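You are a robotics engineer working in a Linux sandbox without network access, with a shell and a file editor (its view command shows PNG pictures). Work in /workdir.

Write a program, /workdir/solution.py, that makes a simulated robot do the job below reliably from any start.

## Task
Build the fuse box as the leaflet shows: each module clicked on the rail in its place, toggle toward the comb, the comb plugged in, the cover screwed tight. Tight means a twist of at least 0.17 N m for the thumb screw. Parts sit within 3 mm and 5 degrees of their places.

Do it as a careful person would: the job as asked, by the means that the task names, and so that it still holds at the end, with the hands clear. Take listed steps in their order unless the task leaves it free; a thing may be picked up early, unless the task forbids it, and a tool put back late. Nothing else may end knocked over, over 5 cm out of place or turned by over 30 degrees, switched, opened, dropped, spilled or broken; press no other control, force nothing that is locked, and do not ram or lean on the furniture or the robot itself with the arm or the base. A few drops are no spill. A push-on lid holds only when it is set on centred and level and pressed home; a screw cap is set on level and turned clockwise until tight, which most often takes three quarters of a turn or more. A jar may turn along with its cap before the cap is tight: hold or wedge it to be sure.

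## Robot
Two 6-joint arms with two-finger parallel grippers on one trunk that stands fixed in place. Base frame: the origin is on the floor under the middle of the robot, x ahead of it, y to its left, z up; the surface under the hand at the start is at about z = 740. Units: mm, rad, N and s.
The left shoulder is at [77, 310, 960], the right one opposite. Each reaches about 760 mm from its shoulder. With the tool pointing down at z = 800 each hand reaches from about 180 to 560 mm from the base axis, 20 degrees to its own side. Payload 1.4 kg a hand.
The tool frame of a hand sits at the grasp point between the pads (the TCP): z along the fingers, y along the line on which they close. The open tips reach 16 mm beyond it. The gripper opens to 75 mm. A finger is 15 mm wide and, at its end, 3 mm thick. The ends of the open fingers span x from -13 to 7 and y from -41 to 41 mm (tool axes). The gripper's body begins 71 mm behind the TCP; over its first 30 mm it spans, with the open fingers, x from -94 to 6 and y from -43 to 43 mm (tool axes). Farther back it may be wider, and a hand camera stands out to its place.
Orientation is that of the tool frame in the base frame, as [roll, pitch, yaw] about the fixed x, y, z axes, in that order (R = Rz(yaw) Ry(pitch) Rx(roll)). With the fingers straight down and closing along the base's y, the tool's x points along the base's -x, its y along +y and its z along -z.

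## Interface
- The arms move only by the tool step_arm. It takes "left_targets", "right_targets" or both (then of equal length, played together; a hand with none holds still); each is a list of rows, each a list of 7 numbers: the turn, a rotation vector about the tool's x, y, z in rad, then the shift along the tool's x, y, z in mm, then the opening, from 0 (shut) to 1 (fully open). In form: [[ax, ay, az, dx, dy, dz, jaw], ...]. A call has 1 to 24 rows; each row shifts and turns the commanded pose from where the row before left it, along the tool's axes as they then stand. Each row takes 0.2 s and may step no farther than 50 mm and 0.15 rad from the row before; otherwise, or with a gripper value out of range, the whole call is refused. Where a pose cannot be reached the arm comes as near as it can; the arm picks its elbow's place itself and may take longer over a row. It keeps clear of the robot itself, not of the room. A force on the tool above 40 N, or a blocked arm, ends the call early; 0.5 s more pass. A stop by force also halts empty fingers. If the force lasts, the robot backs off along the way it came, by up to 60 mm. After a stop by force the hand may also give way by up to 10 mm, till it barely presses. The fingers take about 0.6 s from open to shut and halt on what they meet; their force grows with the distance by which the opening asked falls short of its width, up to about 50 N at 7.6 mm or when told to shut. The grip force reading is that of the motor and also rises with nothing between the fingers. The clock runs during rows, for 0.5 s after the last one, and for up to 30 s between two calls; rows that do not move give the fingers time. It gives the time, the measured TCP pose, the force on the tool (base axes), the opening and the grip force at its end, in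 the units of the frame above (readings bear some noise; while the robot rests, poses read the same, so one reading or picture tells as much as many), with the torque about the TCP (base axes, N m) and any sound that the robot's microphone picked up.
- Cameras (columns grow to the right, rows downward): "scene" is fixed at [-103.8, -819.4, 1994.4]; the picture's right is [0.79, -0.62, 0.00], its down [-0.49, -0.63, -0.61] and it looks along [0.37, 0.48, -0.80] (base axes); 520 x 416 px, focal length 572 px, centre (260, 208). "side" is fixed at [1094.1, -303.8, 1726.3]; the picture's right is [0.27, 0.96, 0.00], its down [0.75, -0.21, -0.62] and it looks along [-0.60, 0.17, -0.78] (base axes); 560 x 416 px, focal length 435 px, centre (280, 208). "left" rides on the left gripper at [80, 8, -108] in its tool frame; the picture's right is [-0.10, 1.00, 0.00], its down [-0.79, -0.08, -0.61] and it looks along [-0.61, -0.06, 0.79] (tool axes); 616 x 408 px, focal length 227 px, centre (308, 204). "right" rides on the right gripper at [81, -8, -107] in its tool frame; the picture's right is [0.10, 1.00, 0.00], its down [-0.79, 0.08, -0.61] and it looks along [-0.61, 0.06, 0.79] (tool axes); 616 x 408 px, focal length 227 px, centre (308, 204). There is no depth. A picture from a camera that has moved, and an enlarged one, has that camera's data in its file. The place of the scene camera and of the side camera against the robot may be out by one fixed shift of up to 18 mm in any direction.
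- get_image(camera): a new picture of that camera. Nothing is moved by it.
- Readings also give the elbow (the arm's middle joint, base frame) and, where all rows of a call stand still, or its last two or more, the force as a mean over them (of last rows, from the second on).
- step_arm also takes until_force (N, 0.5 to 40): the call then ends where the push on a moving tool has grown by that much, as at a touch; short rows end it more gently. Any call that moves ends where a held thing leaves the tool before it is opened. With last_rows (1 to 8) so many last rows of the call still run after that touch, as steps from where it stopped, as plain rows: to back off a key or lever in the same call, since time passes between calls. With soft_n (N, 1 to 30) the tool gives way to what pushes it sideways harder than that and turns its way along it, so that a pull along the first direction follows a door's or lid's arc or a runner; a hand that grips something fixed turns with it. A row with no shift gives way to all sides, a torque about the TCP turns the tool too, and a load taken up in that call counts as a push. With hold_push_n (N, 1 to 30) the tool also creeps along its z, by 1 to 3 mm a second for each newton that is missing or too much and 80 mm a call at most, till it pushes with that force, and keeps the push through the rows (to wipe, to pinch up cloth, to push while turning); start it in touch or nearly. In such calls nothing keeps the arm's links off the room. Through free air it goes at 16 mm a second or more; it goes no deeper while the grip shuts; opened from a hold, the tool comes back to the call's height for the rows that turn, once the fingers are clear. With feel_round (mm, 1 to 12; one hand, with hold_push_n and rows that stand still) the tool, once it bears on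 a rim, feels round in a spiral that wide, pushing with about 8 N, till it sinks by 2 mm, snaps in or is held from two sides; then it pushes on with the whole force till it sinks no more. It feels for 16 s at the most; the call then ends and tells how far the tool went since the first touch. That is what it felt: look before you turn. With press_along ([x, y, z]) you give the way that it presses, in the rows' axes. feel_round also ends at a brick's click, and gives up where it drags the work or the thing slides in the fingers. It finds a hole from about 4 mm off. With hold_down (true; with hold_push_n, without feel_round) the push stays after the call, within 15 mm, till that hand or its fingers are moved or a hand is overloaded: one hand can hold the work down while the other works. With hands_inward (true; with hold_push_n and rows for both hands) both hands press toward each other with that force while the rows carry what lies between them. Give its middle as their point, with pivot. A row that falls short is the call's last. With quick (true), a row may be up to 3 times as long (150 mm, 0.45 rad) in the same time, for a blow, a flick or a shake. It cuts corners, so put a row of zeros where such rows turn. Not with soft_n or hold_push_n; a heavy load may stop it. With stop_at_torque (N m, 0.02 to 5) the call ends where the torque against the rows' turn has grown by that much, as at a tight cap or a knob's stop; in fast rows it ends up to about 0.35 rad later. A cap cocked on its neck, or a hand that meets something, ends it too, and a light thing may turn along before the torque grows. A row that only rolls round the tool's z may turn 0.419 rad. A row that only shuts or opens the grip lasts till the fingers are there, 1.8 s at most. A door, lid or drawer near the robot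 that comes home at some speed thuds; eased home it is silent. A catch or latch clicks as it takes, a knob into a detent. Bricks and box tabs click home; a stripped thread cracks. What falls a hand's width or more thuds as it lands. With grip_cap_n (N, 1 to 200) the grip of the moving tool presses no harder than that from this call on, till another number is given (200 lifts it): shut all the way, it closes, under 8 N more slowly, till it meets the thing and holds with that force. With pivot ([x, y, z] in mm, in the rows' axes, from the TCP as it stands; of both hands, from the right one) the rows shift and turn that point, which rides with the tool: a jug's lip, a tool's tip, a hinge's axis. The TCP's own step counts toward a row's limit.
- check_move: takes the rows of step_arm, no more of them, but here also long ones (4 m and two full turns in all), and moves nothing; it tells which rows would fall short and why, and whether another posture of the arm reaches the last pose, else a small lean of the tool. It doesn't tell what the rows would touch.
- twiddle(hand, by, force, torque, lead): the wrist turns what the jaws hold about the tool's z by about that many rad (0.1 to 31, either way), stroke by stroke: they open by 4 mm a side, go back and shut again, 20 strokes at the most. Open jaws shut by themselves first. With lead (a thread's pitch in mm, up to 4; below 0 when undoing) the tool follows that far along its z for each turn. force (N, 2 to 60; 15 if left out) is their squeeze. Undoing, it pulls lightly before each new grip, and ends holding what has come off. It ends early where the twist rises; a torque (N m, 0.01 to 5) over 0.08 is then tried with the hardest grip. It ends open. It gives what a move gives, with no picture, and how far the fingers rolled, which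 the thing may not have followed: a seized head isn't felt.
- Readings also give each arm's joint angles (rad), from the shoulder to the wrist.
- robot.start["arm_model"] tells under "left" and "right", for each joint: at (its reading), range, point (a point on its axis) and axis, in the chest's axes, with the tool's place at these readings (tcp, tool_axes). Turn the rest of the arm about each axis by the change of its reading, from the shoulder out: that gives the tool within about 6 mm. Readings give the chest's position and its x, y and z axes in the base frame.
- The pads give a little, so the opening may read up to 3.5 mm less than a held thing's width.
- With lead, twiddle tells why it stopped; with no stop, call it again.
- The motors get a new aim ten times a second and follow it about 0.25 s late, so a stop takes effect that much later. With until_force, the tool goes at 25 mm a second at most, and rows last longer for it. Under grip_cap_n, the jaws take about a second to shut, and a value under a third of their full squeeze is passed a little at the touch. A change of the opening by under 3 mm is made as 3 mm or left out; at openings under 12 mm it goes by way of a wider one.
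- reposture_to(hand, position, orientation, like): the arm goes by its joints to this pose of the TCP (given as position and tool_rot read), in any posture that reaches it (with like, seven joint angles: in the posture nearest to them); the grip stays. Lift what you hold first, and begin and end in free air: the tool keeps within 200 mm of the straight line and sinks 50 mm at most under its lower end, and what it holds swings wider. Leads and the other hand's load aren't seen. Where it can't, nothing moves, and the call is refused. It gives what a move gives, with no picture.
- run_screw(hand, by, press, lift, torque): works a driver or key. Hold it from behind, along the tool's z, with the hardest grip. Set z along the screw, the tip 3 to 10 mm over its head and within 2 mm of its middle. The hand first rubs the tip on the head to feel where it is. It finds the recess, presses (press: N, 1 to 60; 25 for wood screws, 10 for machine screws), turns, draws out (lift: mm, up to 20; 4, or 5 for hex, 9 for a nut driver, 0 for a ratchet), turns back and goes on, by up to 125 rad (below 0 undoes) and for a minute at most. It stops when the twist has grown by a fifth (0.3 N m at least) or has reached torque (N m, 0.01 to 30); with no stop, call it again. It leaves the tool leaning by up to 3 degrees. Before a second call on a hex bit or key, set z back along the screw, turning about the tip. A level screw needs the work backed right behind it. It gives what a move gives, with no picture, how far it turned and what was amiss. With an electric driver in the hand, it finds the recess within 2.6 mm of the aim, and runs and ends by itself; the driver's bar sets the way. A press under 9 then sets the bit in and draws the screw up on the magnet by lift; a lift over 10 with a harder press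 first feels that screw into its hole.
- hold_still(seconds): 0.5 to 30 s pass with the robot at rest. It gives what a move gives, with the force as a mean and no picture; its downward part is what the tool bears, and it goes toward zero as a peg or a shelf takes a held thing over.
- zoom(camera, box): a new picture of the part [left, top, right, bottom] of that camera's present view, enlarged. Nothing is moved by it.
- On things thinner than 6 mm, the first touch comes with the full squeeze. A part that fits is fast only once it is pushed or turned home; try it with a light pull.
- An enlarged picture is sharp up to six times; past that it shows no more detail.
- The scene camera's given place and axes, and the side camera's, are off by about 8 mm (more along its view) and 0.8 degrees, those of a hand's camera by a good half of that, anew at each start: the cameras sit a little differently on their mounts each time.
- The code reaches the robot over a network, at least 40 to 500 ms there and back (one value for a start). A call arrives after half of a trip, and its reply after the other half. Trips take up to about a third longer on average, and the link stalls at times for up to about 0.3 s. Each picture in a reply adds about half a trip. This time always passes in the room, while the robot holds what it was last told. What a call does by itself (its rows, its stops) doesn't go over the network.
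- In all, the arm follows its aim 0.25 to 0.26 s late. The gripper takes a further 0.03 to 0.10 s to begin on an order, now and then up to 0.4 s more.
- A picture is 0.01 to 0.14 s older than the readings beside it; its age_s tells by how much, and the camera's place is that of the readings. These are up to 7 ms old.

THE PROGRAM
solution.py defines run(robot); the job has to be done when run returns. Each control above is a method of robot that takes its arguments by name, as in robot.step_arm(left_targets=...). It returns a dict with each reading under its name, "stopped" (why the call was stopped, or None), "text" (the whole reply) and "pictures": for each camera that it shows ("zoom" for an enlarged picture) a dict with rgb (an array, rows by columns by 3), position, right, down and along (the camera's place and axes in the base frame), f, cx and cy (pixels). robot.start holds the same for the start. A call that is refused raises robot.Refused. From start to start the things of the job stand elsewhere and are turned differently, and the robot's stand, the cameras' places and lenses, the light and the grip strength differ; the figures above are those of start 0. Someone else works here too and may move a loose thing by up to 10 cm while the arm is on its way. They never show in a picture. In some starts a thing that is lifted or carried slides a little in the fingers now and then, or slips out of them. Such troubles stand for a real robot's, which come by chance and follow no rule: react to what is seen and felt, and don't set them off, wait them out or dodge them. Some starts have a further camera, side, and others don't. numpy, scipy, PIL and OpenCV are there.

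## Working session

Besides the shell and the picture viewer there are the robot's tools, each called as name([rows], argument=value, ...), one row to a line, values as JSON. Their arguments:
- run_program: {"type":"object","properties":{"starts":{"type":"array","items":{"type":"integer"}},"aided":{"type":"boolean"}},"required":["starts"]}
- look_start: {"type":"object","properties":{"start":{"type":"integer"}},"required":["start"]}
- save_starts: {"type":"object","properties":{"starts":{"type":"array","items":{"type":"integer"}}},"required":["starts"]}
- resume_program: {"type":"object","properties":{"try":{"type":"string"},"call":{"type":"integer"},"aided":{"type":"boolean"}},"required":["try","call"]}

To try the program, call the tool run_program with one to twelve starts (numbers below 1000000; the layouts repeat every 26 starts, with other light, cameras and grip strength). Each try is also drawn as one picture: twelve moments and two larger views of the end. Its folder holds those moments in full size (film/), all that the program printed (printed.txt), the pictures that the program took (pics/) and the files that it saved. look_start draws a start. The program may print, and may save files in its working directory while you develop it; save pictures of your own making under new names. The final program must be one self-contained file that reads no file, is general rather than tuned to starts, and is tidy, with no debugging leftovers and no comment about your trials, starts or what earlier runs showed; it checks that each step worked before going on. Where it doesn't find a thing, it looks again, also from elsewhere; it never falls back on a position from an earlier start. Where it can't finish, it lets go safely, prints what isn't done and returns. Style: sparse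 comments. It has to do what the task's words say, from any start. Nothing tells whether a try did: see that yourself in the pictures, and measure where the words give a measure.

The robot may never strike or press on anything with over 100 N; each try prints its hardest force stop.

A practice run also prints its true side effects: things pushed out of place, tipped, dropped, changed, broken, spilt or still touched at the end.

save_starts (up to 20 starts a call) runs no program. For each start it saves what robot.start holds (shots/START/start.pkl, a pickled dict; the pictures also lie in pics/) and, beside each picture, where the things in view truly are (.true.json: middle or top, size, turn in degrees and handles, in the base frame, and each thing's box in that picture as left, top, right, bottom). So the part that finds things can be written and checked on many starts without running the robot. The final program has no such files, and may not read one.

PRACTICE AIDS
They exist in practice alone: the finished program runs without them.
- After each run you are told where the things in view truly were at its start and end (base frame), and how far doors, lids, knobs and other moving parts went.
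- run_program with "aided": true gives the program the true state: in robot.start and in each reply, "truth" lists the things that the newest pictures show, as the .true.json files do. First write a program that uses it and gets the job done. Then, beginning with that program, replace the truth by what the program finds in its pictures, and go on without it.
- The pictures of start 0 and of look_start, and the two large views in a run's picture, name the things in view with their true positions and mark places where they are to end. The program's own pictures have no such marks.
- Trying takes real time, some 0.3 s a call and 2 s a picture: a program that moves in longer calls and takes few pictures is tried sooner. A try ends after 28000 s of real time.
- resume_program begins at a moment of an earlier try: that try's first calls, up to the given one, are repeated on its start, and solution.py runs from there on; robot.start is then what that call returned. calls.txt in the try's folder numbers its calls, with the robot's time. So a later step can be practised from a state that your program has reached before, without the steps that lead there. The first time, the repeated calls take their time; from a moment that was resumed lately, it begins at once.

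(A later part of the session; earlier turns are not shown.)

View /workdir/w/o.png

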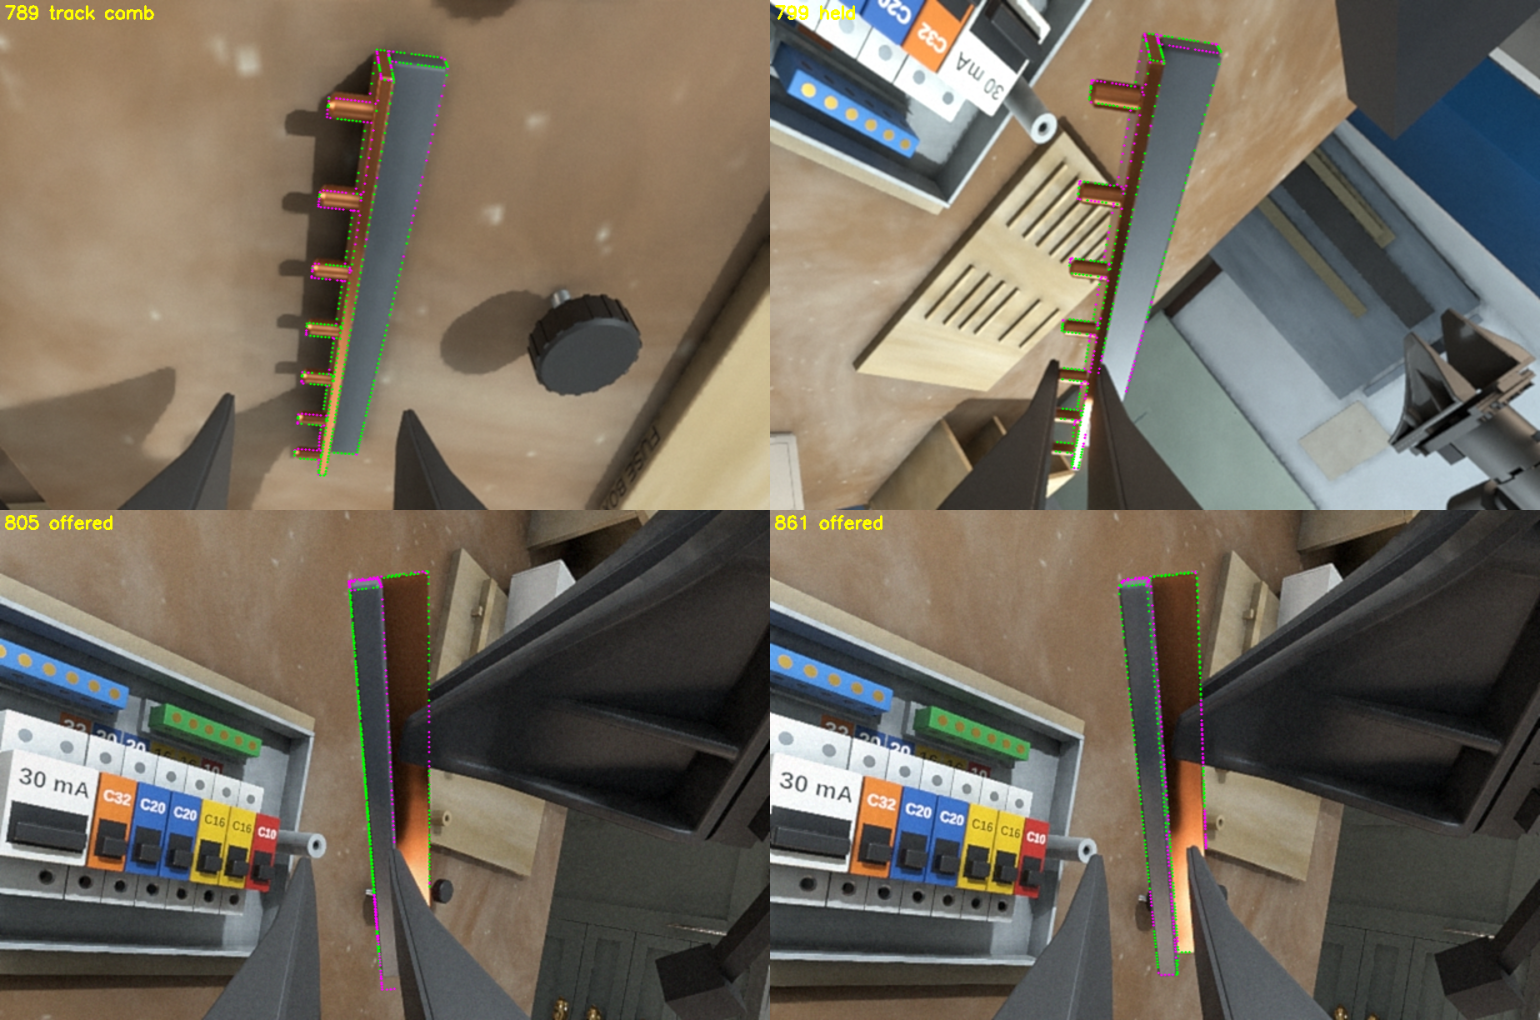

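```bash
cd /workdir/w/src; wc -l *.py; cat a_geom.py b_shape.py c_models.py
```

```text
   185 a_geom.py
   156 b_shape.py
    94 c_models.py
   336 d_fit.py
   247 e_arm.py
   470 f_scene.py
   347 g_plan.py
   376 h_job.py
   258 i_build.py
  2469 total
import collections
import copy
import itertools
import math

import cv2
import numpy as np
from scipy.spatial import ConvexHull
from scipy.spatial.transform import Rotation

TABLE = 740.0
X, Y, Z = np.eye(3)
DEG = math.pi / 180


# ---------------------------------------------------------------- rigid poses

def unit(v):
    v = np.asarray(v, float)
    return v / max(np.linalg.norm(v), 1e-12)


def rot(vector):
    return cv2.Rodrigues(np.asarray(vector, float))[0]


def rotvec(R):
    return Rotation.from_matrix(R[:3, :3]).as_rotvec()


def pose(p=(0, 0, 0), R=None):
    T = np.eye(4)
    T[:3, 3] = p
    if R is not None:
        T[:3, :3] = R
    return T


def inv(T):
    return pose(-T[:3, :3].T @ T[:3, 3], T[:3, :3].T)


def apply(T, points):
    return np.asarray(points, float) @ T[:3, :3].T + T[:3, 3]


def shift(x=0.0, y=0.0, z=0.0):
    return pose((x, y, z))


def turn(vector, about=(0, 0, 0)):
    R = rot(vector)
    about = np.asarray(about, float)
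    return pose(about - R @ about, R)


def gap(A, B):
    """Distance and angle between two poses."""
    cos = (np.sum(A[:3, :3] * B[:3, :3]) - 1) / 2
    return float(np.linalg.norm(A[:3, 3] - B[:3, 3])), math.acos(min(1.0, max(-1.0, cos)))


def blend(A, B, t):
    R = rot(t * rotvec(B[:3, :3] @ A[:3, :3].T)) @ A[:3, :3]
    return pose((1 - t) * A[:3, 3] + t * B[:3, 3], R)


def angle_between(a, b):
    return math.acos(min(1.0, max(-1.0, float(unit(a) @ unit(b)))))


def swing(a, b):
    """The smallest rotation that takes direction a to direction b."""
    axis = np.cross(a, b)
    if np.linalg.norm(axis) < 1e-9:
        axis = np.cross(a, X if abs(a[0]) < 0.9 else Y)
    return rot(unit(axis) * angle_between(a, b))


def wrap(a):
    return (a + math.pi) % (2 * math.pi) - math.pi


def heading(v):
    return math.atan2(v[1], v[0])


def tool_pose(p, along, closing):
    z = unit(along)
    y = unit(closing - z * (z @ closing))
    return pose(p, np.column_stack([np.cross(y, z), y, z]))


def pointing(p, facing, tilt, roll):
    """The tool pointing down, rolled, and then tilted toward a heading (degrees)."""
    R = rot(Z * facing * DEG) @ rot(-Y * tilt * DEG) @ rot(Z * roll * DEG)
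    return pose(p, R @ Kinematics.DOWN)


# ---------------------------------------------------------------- kinematics

class Kinematics:
    """Closed-form model of one arm. Angles are counted from the posture with
    the upper arm upright, the forearm ahead and the tool pointing down."""

    REST = np.array([0, 0, 1, 1, 1, 0]) * math.pi / 2
    AXES = np.array([Z, Y, Y, Y, X, Z])
    DOWN = np.diag([-1.0, 1.0, -1.0])
    REAL = [0, 1, 3, 4, 5, 6]

    def __init__(self, model, chest):
        T = np.eye(4)
        points, axes = [], []
        for k, j in enumerate(self.REAL):
            axis, point = unit(model["axis"][j]), np.array(model["point"][j])
            points.append(apply(T, point) + chest)
            axes.append(T[:3, :3] @ axis)
            T = T @ turn(axis * (self.REST[k] - model["at"][j]), point)
        self.points = np.array(points)
        self.sign = np.sign(np.sum(np.array(axes) * self.AXES, axis=1))
        self.tcp = apply(T, model["tcp"]) + chest
        ends = (np.array(model["range"])[self.REAL] - self.REST[:, None]) * self.sign[:, None]
        self.low, self.high = ends.min(axis=1), ends.max(axis=1)
        p = self.points
        self.wrist = np.array([p[5, 0], p[5, 1], p[4, 2]])
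        self.upper = p[2, 2] - p[1, 2]
        self.fore = math.hypot(p[3, 0] - p[2, 0], p[3, 2] - p[2, 2])
        self.bend = math.atan2(p[3, 0] - p[2, 0], p[3, 2] - p[2, 2])
        self.low[2] = max(self.low[2], 0.14 - self.bend)

    def angles(self, readings):
        return (np.array(readings)[self.REAL] - self.REST) * self.sign

    def readings(self, q):
        return np.insert(q * self.sign + self.REST, 2, 0.0).tolist()

    def chain(self, q):
        """Joint places, joint axes and the tool pose."""
        R, p = np.eye(3), np.zeros(3)
        points, axes = np.empty((6, 3)), np.empty((6, 3))
        for k in range(6):
            points[k], axes[k] = R @ self.points[k] + p, R @ self.AXES[k]
            R = R @ rot(self.AXES[k] * q[k])
            p = points[k] - R @ self.points[k]
        return points, axes, pose(R @ self.tcp + p, R @ self.DOWN)

    def forward(self, q):
        return self.chain(q)[2]

    def jacobian(self, q):
        points, axes, T = self.chain(q)
        return np.vstack([np.cross(axes, T[:3, 3] - points).T, axes.T])

    def clamp(self, q):
        return np.clip(q, self.low + 0.004, self.high - 0.004)

    def inverse(self, T, offset=0.0):
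        """Joint angles for tool poses (one or many), and how far they are inside the arm's limits."""
        R = T[..., :3, :3] * self.DOWN.diagonal()
        base = self.points[0]
        x, y, z = np.moveaxis(T[..., :3, 3] + R @ (self.wrist - self.tcp) - base * [1, 1, 0], -1, 0)
        yaw = np.arctan2(y, x)
        c, s = np.cos(yaw), np.sin(yaw)
        across = c[..., None] * R[..., 1, :] - s[..., None] * R[..., 0, :]
        lean = np.arcsin(np.clip(-across[..., 2], -1, 1))
        pitch = np.arctan2(c * R[..., 0, 2] + s * R[..., 1, 2], R[..., 2, 2])
        roll = np.arctan2(across[..., 0], across[..., 1])
        drop = self.points[3, 2] - self.wrist[2]
        r = np.hypot(x, y) + drop * np.sin(pitch) - (self.points[1, 0] - base[0])
        h = z + drop * np.cos(pitch) - self.points[1, 2]
        d = np.hypot(r, h)
        elbow = np.arccos(np.clip((d * d - self.upper ** 2 - self.fore ** 2) / (2 * self.upper * self.fore), -1, 1))
        shoulder = np.arctan2(r, h) - np.arctan2(self.fore * np.sin(elbow), self.upper + self.fore * np.cos(elbow))
        hand = wrap(pitch - shoulder - elbow + self.bend + 1.5) - 1.5
        q = np.stack([yaw, shoulder, elbow - self.bend, hand, lean, roll], axis=-1)
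        inside = np.minimum(q - offset - self.low, self.high - q + offset).min(axis=-1)
        return q, np.minimum(inside, (self.upper + self.fore - d) / 120)

    def reach(self, T, offset=0.0):
        """Joint angles for a tool pose; just out of reach, the tool leans until the arm gets there."""
        out = unit((T[:3, 3] - self.points[0]) * [1, 1, 0])
        tries = np.array([T] + [turn(np.cross(out, Z) * deg * DEG, T[:3, 3]) @ T for deg in np.arange(0.5, 30, 0.5)])
        q, inside = self.inverse(tries, offset)
        k = np.argmax(np.minimum(inside, 0.012))
        return np.clip(q[k] - offset, self.low, self.high) + offset
from a_geom import *

# ---------------------------------------------------------------- solid models

# Paint: chroma (red-green, yellow-blue), the share of it left in glare, and the range of brightness.
PAINTS = {
    "white": (-0.08, -0.09, -0.2, 45, 999),
    "black": (-0.07, -0.12, -0.2, 0, 160),
    "steel": (0.0, 0.0, 0.0, 0, 999),
    "wood": (0.10, 0.27, 0.5, 25, 999),
    "blue": (-0.23, -0.52, 0.3, 30, 999),
    "green": (-0.56, 0.27, 0.3, 30, 999),
    "red": (0.72, 0.36, 0.5, 40, 999),
    "orange": (0.40, 0.53, 0.65, 40, 999),
    "yellow": (0.13, 0.68, 0.5, 40, 999),
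    "copper": (0.46, 0.46, 0.6, 25, 999),
    "any": (0.0, 0.0, 0.0, 0, 999),
}
PAINT = {name: k for k, name in enumerate(PAINTS)}
PAINT_TABLE = np.array(list(PAINTS.values()), np.float32)
ANY = PAINT["any"]


def chroma(rgb):
    r, g, b = rgb[..., 0], rgb[..., 1], rgb[..., 2]
    top = np.maximum(np.maximum(r, g), b)
    return (r - g) / (top + 20), ((r + g) / 2 - b) / (top + 20), top


def likeness(rgb, paint):
    """How well colours agree with paints, from 0 to 1."""
    u, v, top = chroma(rgb)
    pu, pv, least, low, high = np.moveaxis(PAINT_TABLE[paint], -1, 0)
    share = np.clip((u * pu + v * pv) / (pu * pu + pv * pv + 1e-6), least, 1.25)
    off = ((u - share * pu) ** 2 + (v - share * pv) ** 2) / 0.11 ** 2
    off = off + (np.maximum(np.maximum(low - top, top - high), 0) / 30) ** 2
    glare = np.where((top > 245) & (high > 245), 0.5, 0.0)
    return np.where(paint == ANY, 1.0, np.maximum(1 / (1 + off * off), glare))


class Solid:
    """A convex piece. Flat marks are seen but not bumped into; plain pieces show no edges."""

    def __init__(self, corners, paint, flat=False, plain=False):
        self.corners = np.array(corners, float)
        self.paint, self.flat, self.plain = PAINT[paint], flat, plain
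        hull = ConvexHull(self.corners)
        faces = hull.equations
        self.planes = faces[np.sort(np.unique(np.round(faces, 4) + 0.0, axis=0, return_index=True)[1])]
        self.edges = []
        for i, others in enumerate(hull.neighbors):
            for k, j in enumerate(others):
                if i < j and faces[i, :3] @ faces[j, :3] < 0.99999 and not plain:
                    a, b = self.corners[np.delete(hull.simplices[i], k)]
                    self.edges.append((a, b, faces[i, :3], faces[j, :3]))

    def moved(self, T):
        return Solid(apply(T, self.corners), list(PAINTS)[self.paint], self.flat, self.plain)


def block(x, y, z, paint, **kind):
    x, y, z = (np.array([-v, v]) if np.isscalar(v) else v for v in (x, y, z))
    return Solid(list(itertools.product(x, y, z)), paint, **kind)


def ring(radius):
    sides = 12 if radius < 5 else 20
    t = np.arange(sides) * 2 * math.pi / sides
    return np.column_stack([np.cos(t), np.sin(t), 0 * t]) * radius * 3 / (2 + math.cos(math.pi / sides))


def drum(a, b, radius, paint, **kind):
    rim = ring(radius) @ swing(Z, unit(np.subtract(b, a))).T
    return Solid(np.vstack([rim + a, rim + b]), paint, **kind)


def spot(p, normal, radius, paint):
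    return drum(np.array(p) - 0.6 * normal, np.array(p) + 0.04 * normal, radius, paint, flat=True)


def label(x, y, z, paint):
    return block(x, y, (z - 0.6, z + 0.04), paint, flat=True)


def frame(x, y, inner_x, inner_y, z, paint):
    return [block(x, (y[0], inner_y[0]), z, paint), block(x, (inner_y[1], y[1]), z, paint),
            block((x[0], inner_x[0]), inner_y, z, paint), block((inner_x[1], x[1]), inner_y, z, paint)]


def span(middle, width):
    return middle - width / 2, middle + width / 2


class Shape:
    """A union of convex solids."""

    def __init__(self, solids):
        self.solids = solids
        self.planes = np.vstack([s.planes for s in solids])
        counts = [len(s.planes) for s in solids]
        self.first = np.cumsum([0] + counts[:-1])
        self.owner = np.repeat(np.arange(len(solids)), counts)
        self.paints = np.array([s.paint for s in solids])
        self.edges = np.array([e for s in solids for e in s.edges]).reshape(-1, 4, 3)
        self.corners = np.vstack([s.corners for s in solids if not s.flat])
        self.low, self.high = self.corners.min(axis=0), self.corners.max(axis=0)
        self.middle = (self.low + self.high) / 2
        self.radius = float(np.linalg.norm(self.corners - self.middle, axis=1).max())
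        self.bulk = Shape([s for s in solids if not s.flat]) if any(s.flat for s in solids) else self
        self._skin = None

    def cast(self, eye, rays, swell=0.0, faces=False):
        """Inverse depth of the first hit of each ray (0 for none), with its paint and normal if asked."""
        away = swell - self.planes[:, 3] - self.planes[:, :3] @ eye
        away[np.abs(away) < 1e-3] = 1e-3
        w = (self.planes[:, :3] / away[:, None]).astype(np.float32) @ rays.T.astype(np.float32)
        back = (away > 0)[:, None]
        entries = np.where(back, np.float32(1e6), w)
        near = np.minimum.reduceat(entries, self.first, axis=0)
        far = np.maximum.reduceat(np.where(back, w, np.float32(0)), self.first, axis=0)
        near = np.where(near > np.maximum(far, 0), near, 0)
        solid = near.argmax(axis=0)
        depth = near[solid, np.arange(len(rays))]
        if not faces:
            return depth
        plane = ((entries == depth) & (self.owner[:, None] == solid)).argmax(axis=0)
        return depth, np.where(depth > 0, self.paints[solid], -1), self.planes[plane, :3]

    def distance(self, points, enough):
        """A lower bound of the signed distance of points from the shape, up to what is enough."""
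        out, bulk = np.full(len(points), float(enough)), self.bulk
        near = np.all((points > self.low - enough) & (points < self.high + enough), axis=1)
        if near.any():
            d = bulk.planes[:, :3].astype(np.float32) @ points[near].T.astype(np.float32) + bulk.planes[:, 3:].astype(np.float32)
            out[near] = np.minimum(np.maximum.reduceat(d, bulk.first, axis=0).min(axis=0), enough)
        return out

    @property
    def skin(self):
        """Points along all edges."""
        if self._skin is None:
            step = max(5.0, self.radius / 14)
            points = np.vstack([np.linspace(a, b, int(np.linalg.norm(b - a) / step) + 2) for a, b, _, _ in self.bulk.edges])
            self._skin = points[np.unique(np.round(points / 2.5), axis=0, return_index=True)[1]]
        return self._skin


def clearance(bodies, others, enough=25.0):
    """The least distance between two sets of placed shapes."""
    least = enough
    for (shape, T, *_), (other, U, *_) in itertools.product(bodies, others):
        M = inv(U) @ T
        middle = apply(M, shape.middle)
        if np.linalg.norm(middle - np.clip(middle, other.low, other.high)) < shape.radius + least:
            least = min(other.distance(apply(M, shape.skin), least).min(), shape.distance(apply(inv(M), other.skin), least).min())
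    return least
from b_shape import *

# ---------------------------------------------------------------- the things of the job
# Each is modelled as it sits in the finished box: x along the rail, y toward the bars, z up.

FLOOR, SEAT, RAIL_Y, RAIL_TOP, PITCH = 22.0, 23.0, -12.0, 29.5, 18.0
WALL_TOP, POST_X, POST_TOP = 43.7, 110.0, 89.5
SOCKET_X, SOCKET_Y, SOCKET_TOP = 46.0, 58.0, 30.2
SHOULDER, NOSE, PIN_Y, PIN = 50.0, 72.0, -32.0, 9.6
COVER_TOP, RIB_TOP, RIBS_Y = 54.5, 72.5, (-59.0, 35.0)
BOARD, SHAFT = 12.0, 14.0
RATINGS = ("orange", "blue", "blue", "yellow", "yellow", "red")


def box_shape():
    s = [block(149.8, 105, (0, 17.4), "wood"), block(126.8, 81.8, (17.4, FLOOR), "white", plain=True),
         block(84.7, span(RAIL_Y, 34.6), (FLOOR, RAIL_TOP), "steel")]
    s += frame((-130, 130), (-85, 85), (-126.8, 126.8), (-81.8, 81.8), (17.4, WALL_TOP), "white")
    for e, colour in ((-1, "blue"), (1, "green")):
        inner = span(e * SOCKET_X, 70.6), span(SOCKET_Y, 12.4)
        s += [drum((e * POST_X, 0, FLOOR), (e * POST_X, 0, POST_TOP), 8.2, "white"), spot((e * POST_X, 0, POST_TOP), Z, 2.9, "any"),
              block(span(e * 76.3, 7.6), span(RAIL_Y, 30), (RAIL_TOP, 43.6), "black"),
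              block(*inner, (FLOOR - 0.5, FLOOR + 0.1), colour, flat=True, plain=True)]
        s += frame(span(e * SOCKET_X, 77), span(SOCKET_Y, 18.7), *inner, (FLOOR, SOCKET_TOP), "white")
    s += [label(span((k - 1.5) * PITCH, 16.8), span(38.5, 15), FLOOR + 0.4, c) for k, c in enumerate(RATINGS)]
    s += [label(span(k * PITCH, 0.8), span(RAIL_Y, 33.6), RAIL_TOP, "black") for k in range(-2, 4)]
    return Shape(s)


def module_shape(width, colour):
    w, hole = width / 2, (width - 17.5) / 2
    return Shape([block(w, 41, (7.4, SHOULDER), "white"), block(w, (-41, -17.9), (0, 7.4), "white"),
                  block(w, (17.9, 41), (0, 7.4), "white"), block(w - 0.2, 22.4, (SHOULDER, NOSE), colour),
                  block(w - 3.4, (-14.2, -7.5), (NOSE, 79.2), "black"), label(w - 1.8, (-17, 1), NOSE, "black"),
                  spot((hole, PIN_Y, SHOULDER), Z, 3.1, "black"), spot((hole, -PIN_Y, SHOULDER), Z, 3.0, "steel")])


def bar_shape(colour):
    s = [block(35, 5.95, (0, 28), colour)]
    for x in (np.arange(6) - 2.5) * 11.1:
        s += [spot((x, 0, 28), Z, 3.0, "any")] + [spot((x, e * 5.95, 18.6), e * Y, 2.5, "black") for e in (-1, 1)]
    return Shape(s)


def comb_shape():
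    pins = [drum((k * PITCH, 0, 0.2), (k * PITCH, 0, PIN), 1.7, "copper") for k in range(-3, 4)]
    return Shape([block(60.8, (-14.2, 3.8), (PIN, 12), "copper"), block(60.8, (-14.2, -7.6), (12, 24), "black")] + pins)


def cover_shape():
    s = frame((-134, 134), (-89, 89), (-131, 131), (-86, 86), (0, COVER_TOP), "white")
    s += frame((-131, 131), (-86, 86), (-72.9, 72.9), span(RAIL_Y, 46.6), (COVER_TOP - 2.4, COVER_TOP), "white")
    s += [block(73.5, span(y, 6.2), (COVER_TOP, RIB_TOP), "white") for y in RIBS_Y]
    s += [spot((e * POST_X, 0, COVER_TOP), Z, 3.2, "black") for e in (-1, 1)]
    sign = [(-100, 47.5), (-70, 47.5), (-85, 73.3)]
    s.append(Solid([(x, y, COVER_TOP + z) for x, y in sign for z in (-0.6, 0.04)], "yellow", flat=True))
    return Shape(s)


BOX, COMB, COVER = box_shape(), comb_shape(), cover_shape()
WINDOW = block(73, span(RAIL_Y, 47), (COVER_TOP - 3, COVER_TOP), "any").corners
MODULE = module_shape(35.4, "white")
BREAKERS = {colour: module_shape(17.5, colour) for colour in RATINGS}
BARS = {colour: bar_shape(colour) for colour in ("blue", "green")}
SCREW = Shape([Solid(np.vstack([ring(r) + z * Z for z, r in ((18, 11.4), (19.1, 12.3), (28.9, 12.3), (30, 11.4))]), "black"),
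               drum((0, 0, SHAFT), (0, 0, 18), 5.8, "black"), drum((0, 0, 0), (0, 0, SHAFT), 2.0, "steel")])

BREAKER_BOARD = Shape([block(105, 145, (0, BOARD), "wood")] + [block(span(x, 4), span(22, 70), (12, 18), "wood") for x in (-76.5, -34)])
COVER_BOARD = Shape([block(140, 145, (0, BOARD), "wood"), block((-97, -85), (3, 133), (12, 28), "wood")]
                    + [drum((-100, y, 12), (-100, y, 28), 8, "wood") for y in (-60, -120)]
                    + [block((-107, -103), span(y, 12), (12, 24), "wood") for y in (37, 91)])

FINGER_LEVELS = ((16, 4.5, -3, 0.4, 2.6), (14, 6.5, -5.2, 0, 2.9), (-13.3, 6.9, -30.3, 0.7, 7.5),
                 (-45, 6.6, -60, 2.9, 21), (-63, 7, -93, 3, 23))
FINGERS = {}


def fingers(width, wider=None):
    """Both fingers at an opening, or all the room that they take between two openings, in the tool frame."""
    key = shut, wide = round(width * 2) / 4, round(min(75, width if wider is None else wider) * 2) / 4
    if key not in FINGERS:
        rings = [[(x, y, z) for x in (front, back) for y in (inner + shut, outer + max(shut, wide))]
                 for z, front, back, inner, outer in FINGER_LEVELS]
        FINGERS[key] = Shape([Solid(np.array(a + b) * [1, e, 1], "black") for a, b in zip(rings, rings[1:]) for e in (-1, 1)])
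    return FINGERS[key]


PALM = Shape([block((-94, 9), 52, (-84, -58), "black"), drum((-44, 0, -84), (-44, 0, -200), 34, "black")])
HAND = Shape(PALM.solids + [block((0, 104), 30, (-140, -100), "black")])
FOREARM = Shape([drum((0, 0, -20), (0, 0, 275), 48, "white")])
WRIST = Shape([drum((0, 0, -20), (0, 0, 90), 46, "black")])
BACKDROP = Shape([block((785, 900), 1200, (TABLE, 1300), "any")])
TRUNK = Shape([block((-100, 182), 432, (780, 880), "black"), block((-100, 60), 70, (880, 1600), "black")]
              + [block((0, 135), span(y, 130), (880, 1030), "black") for y in (-300, 300)])
```

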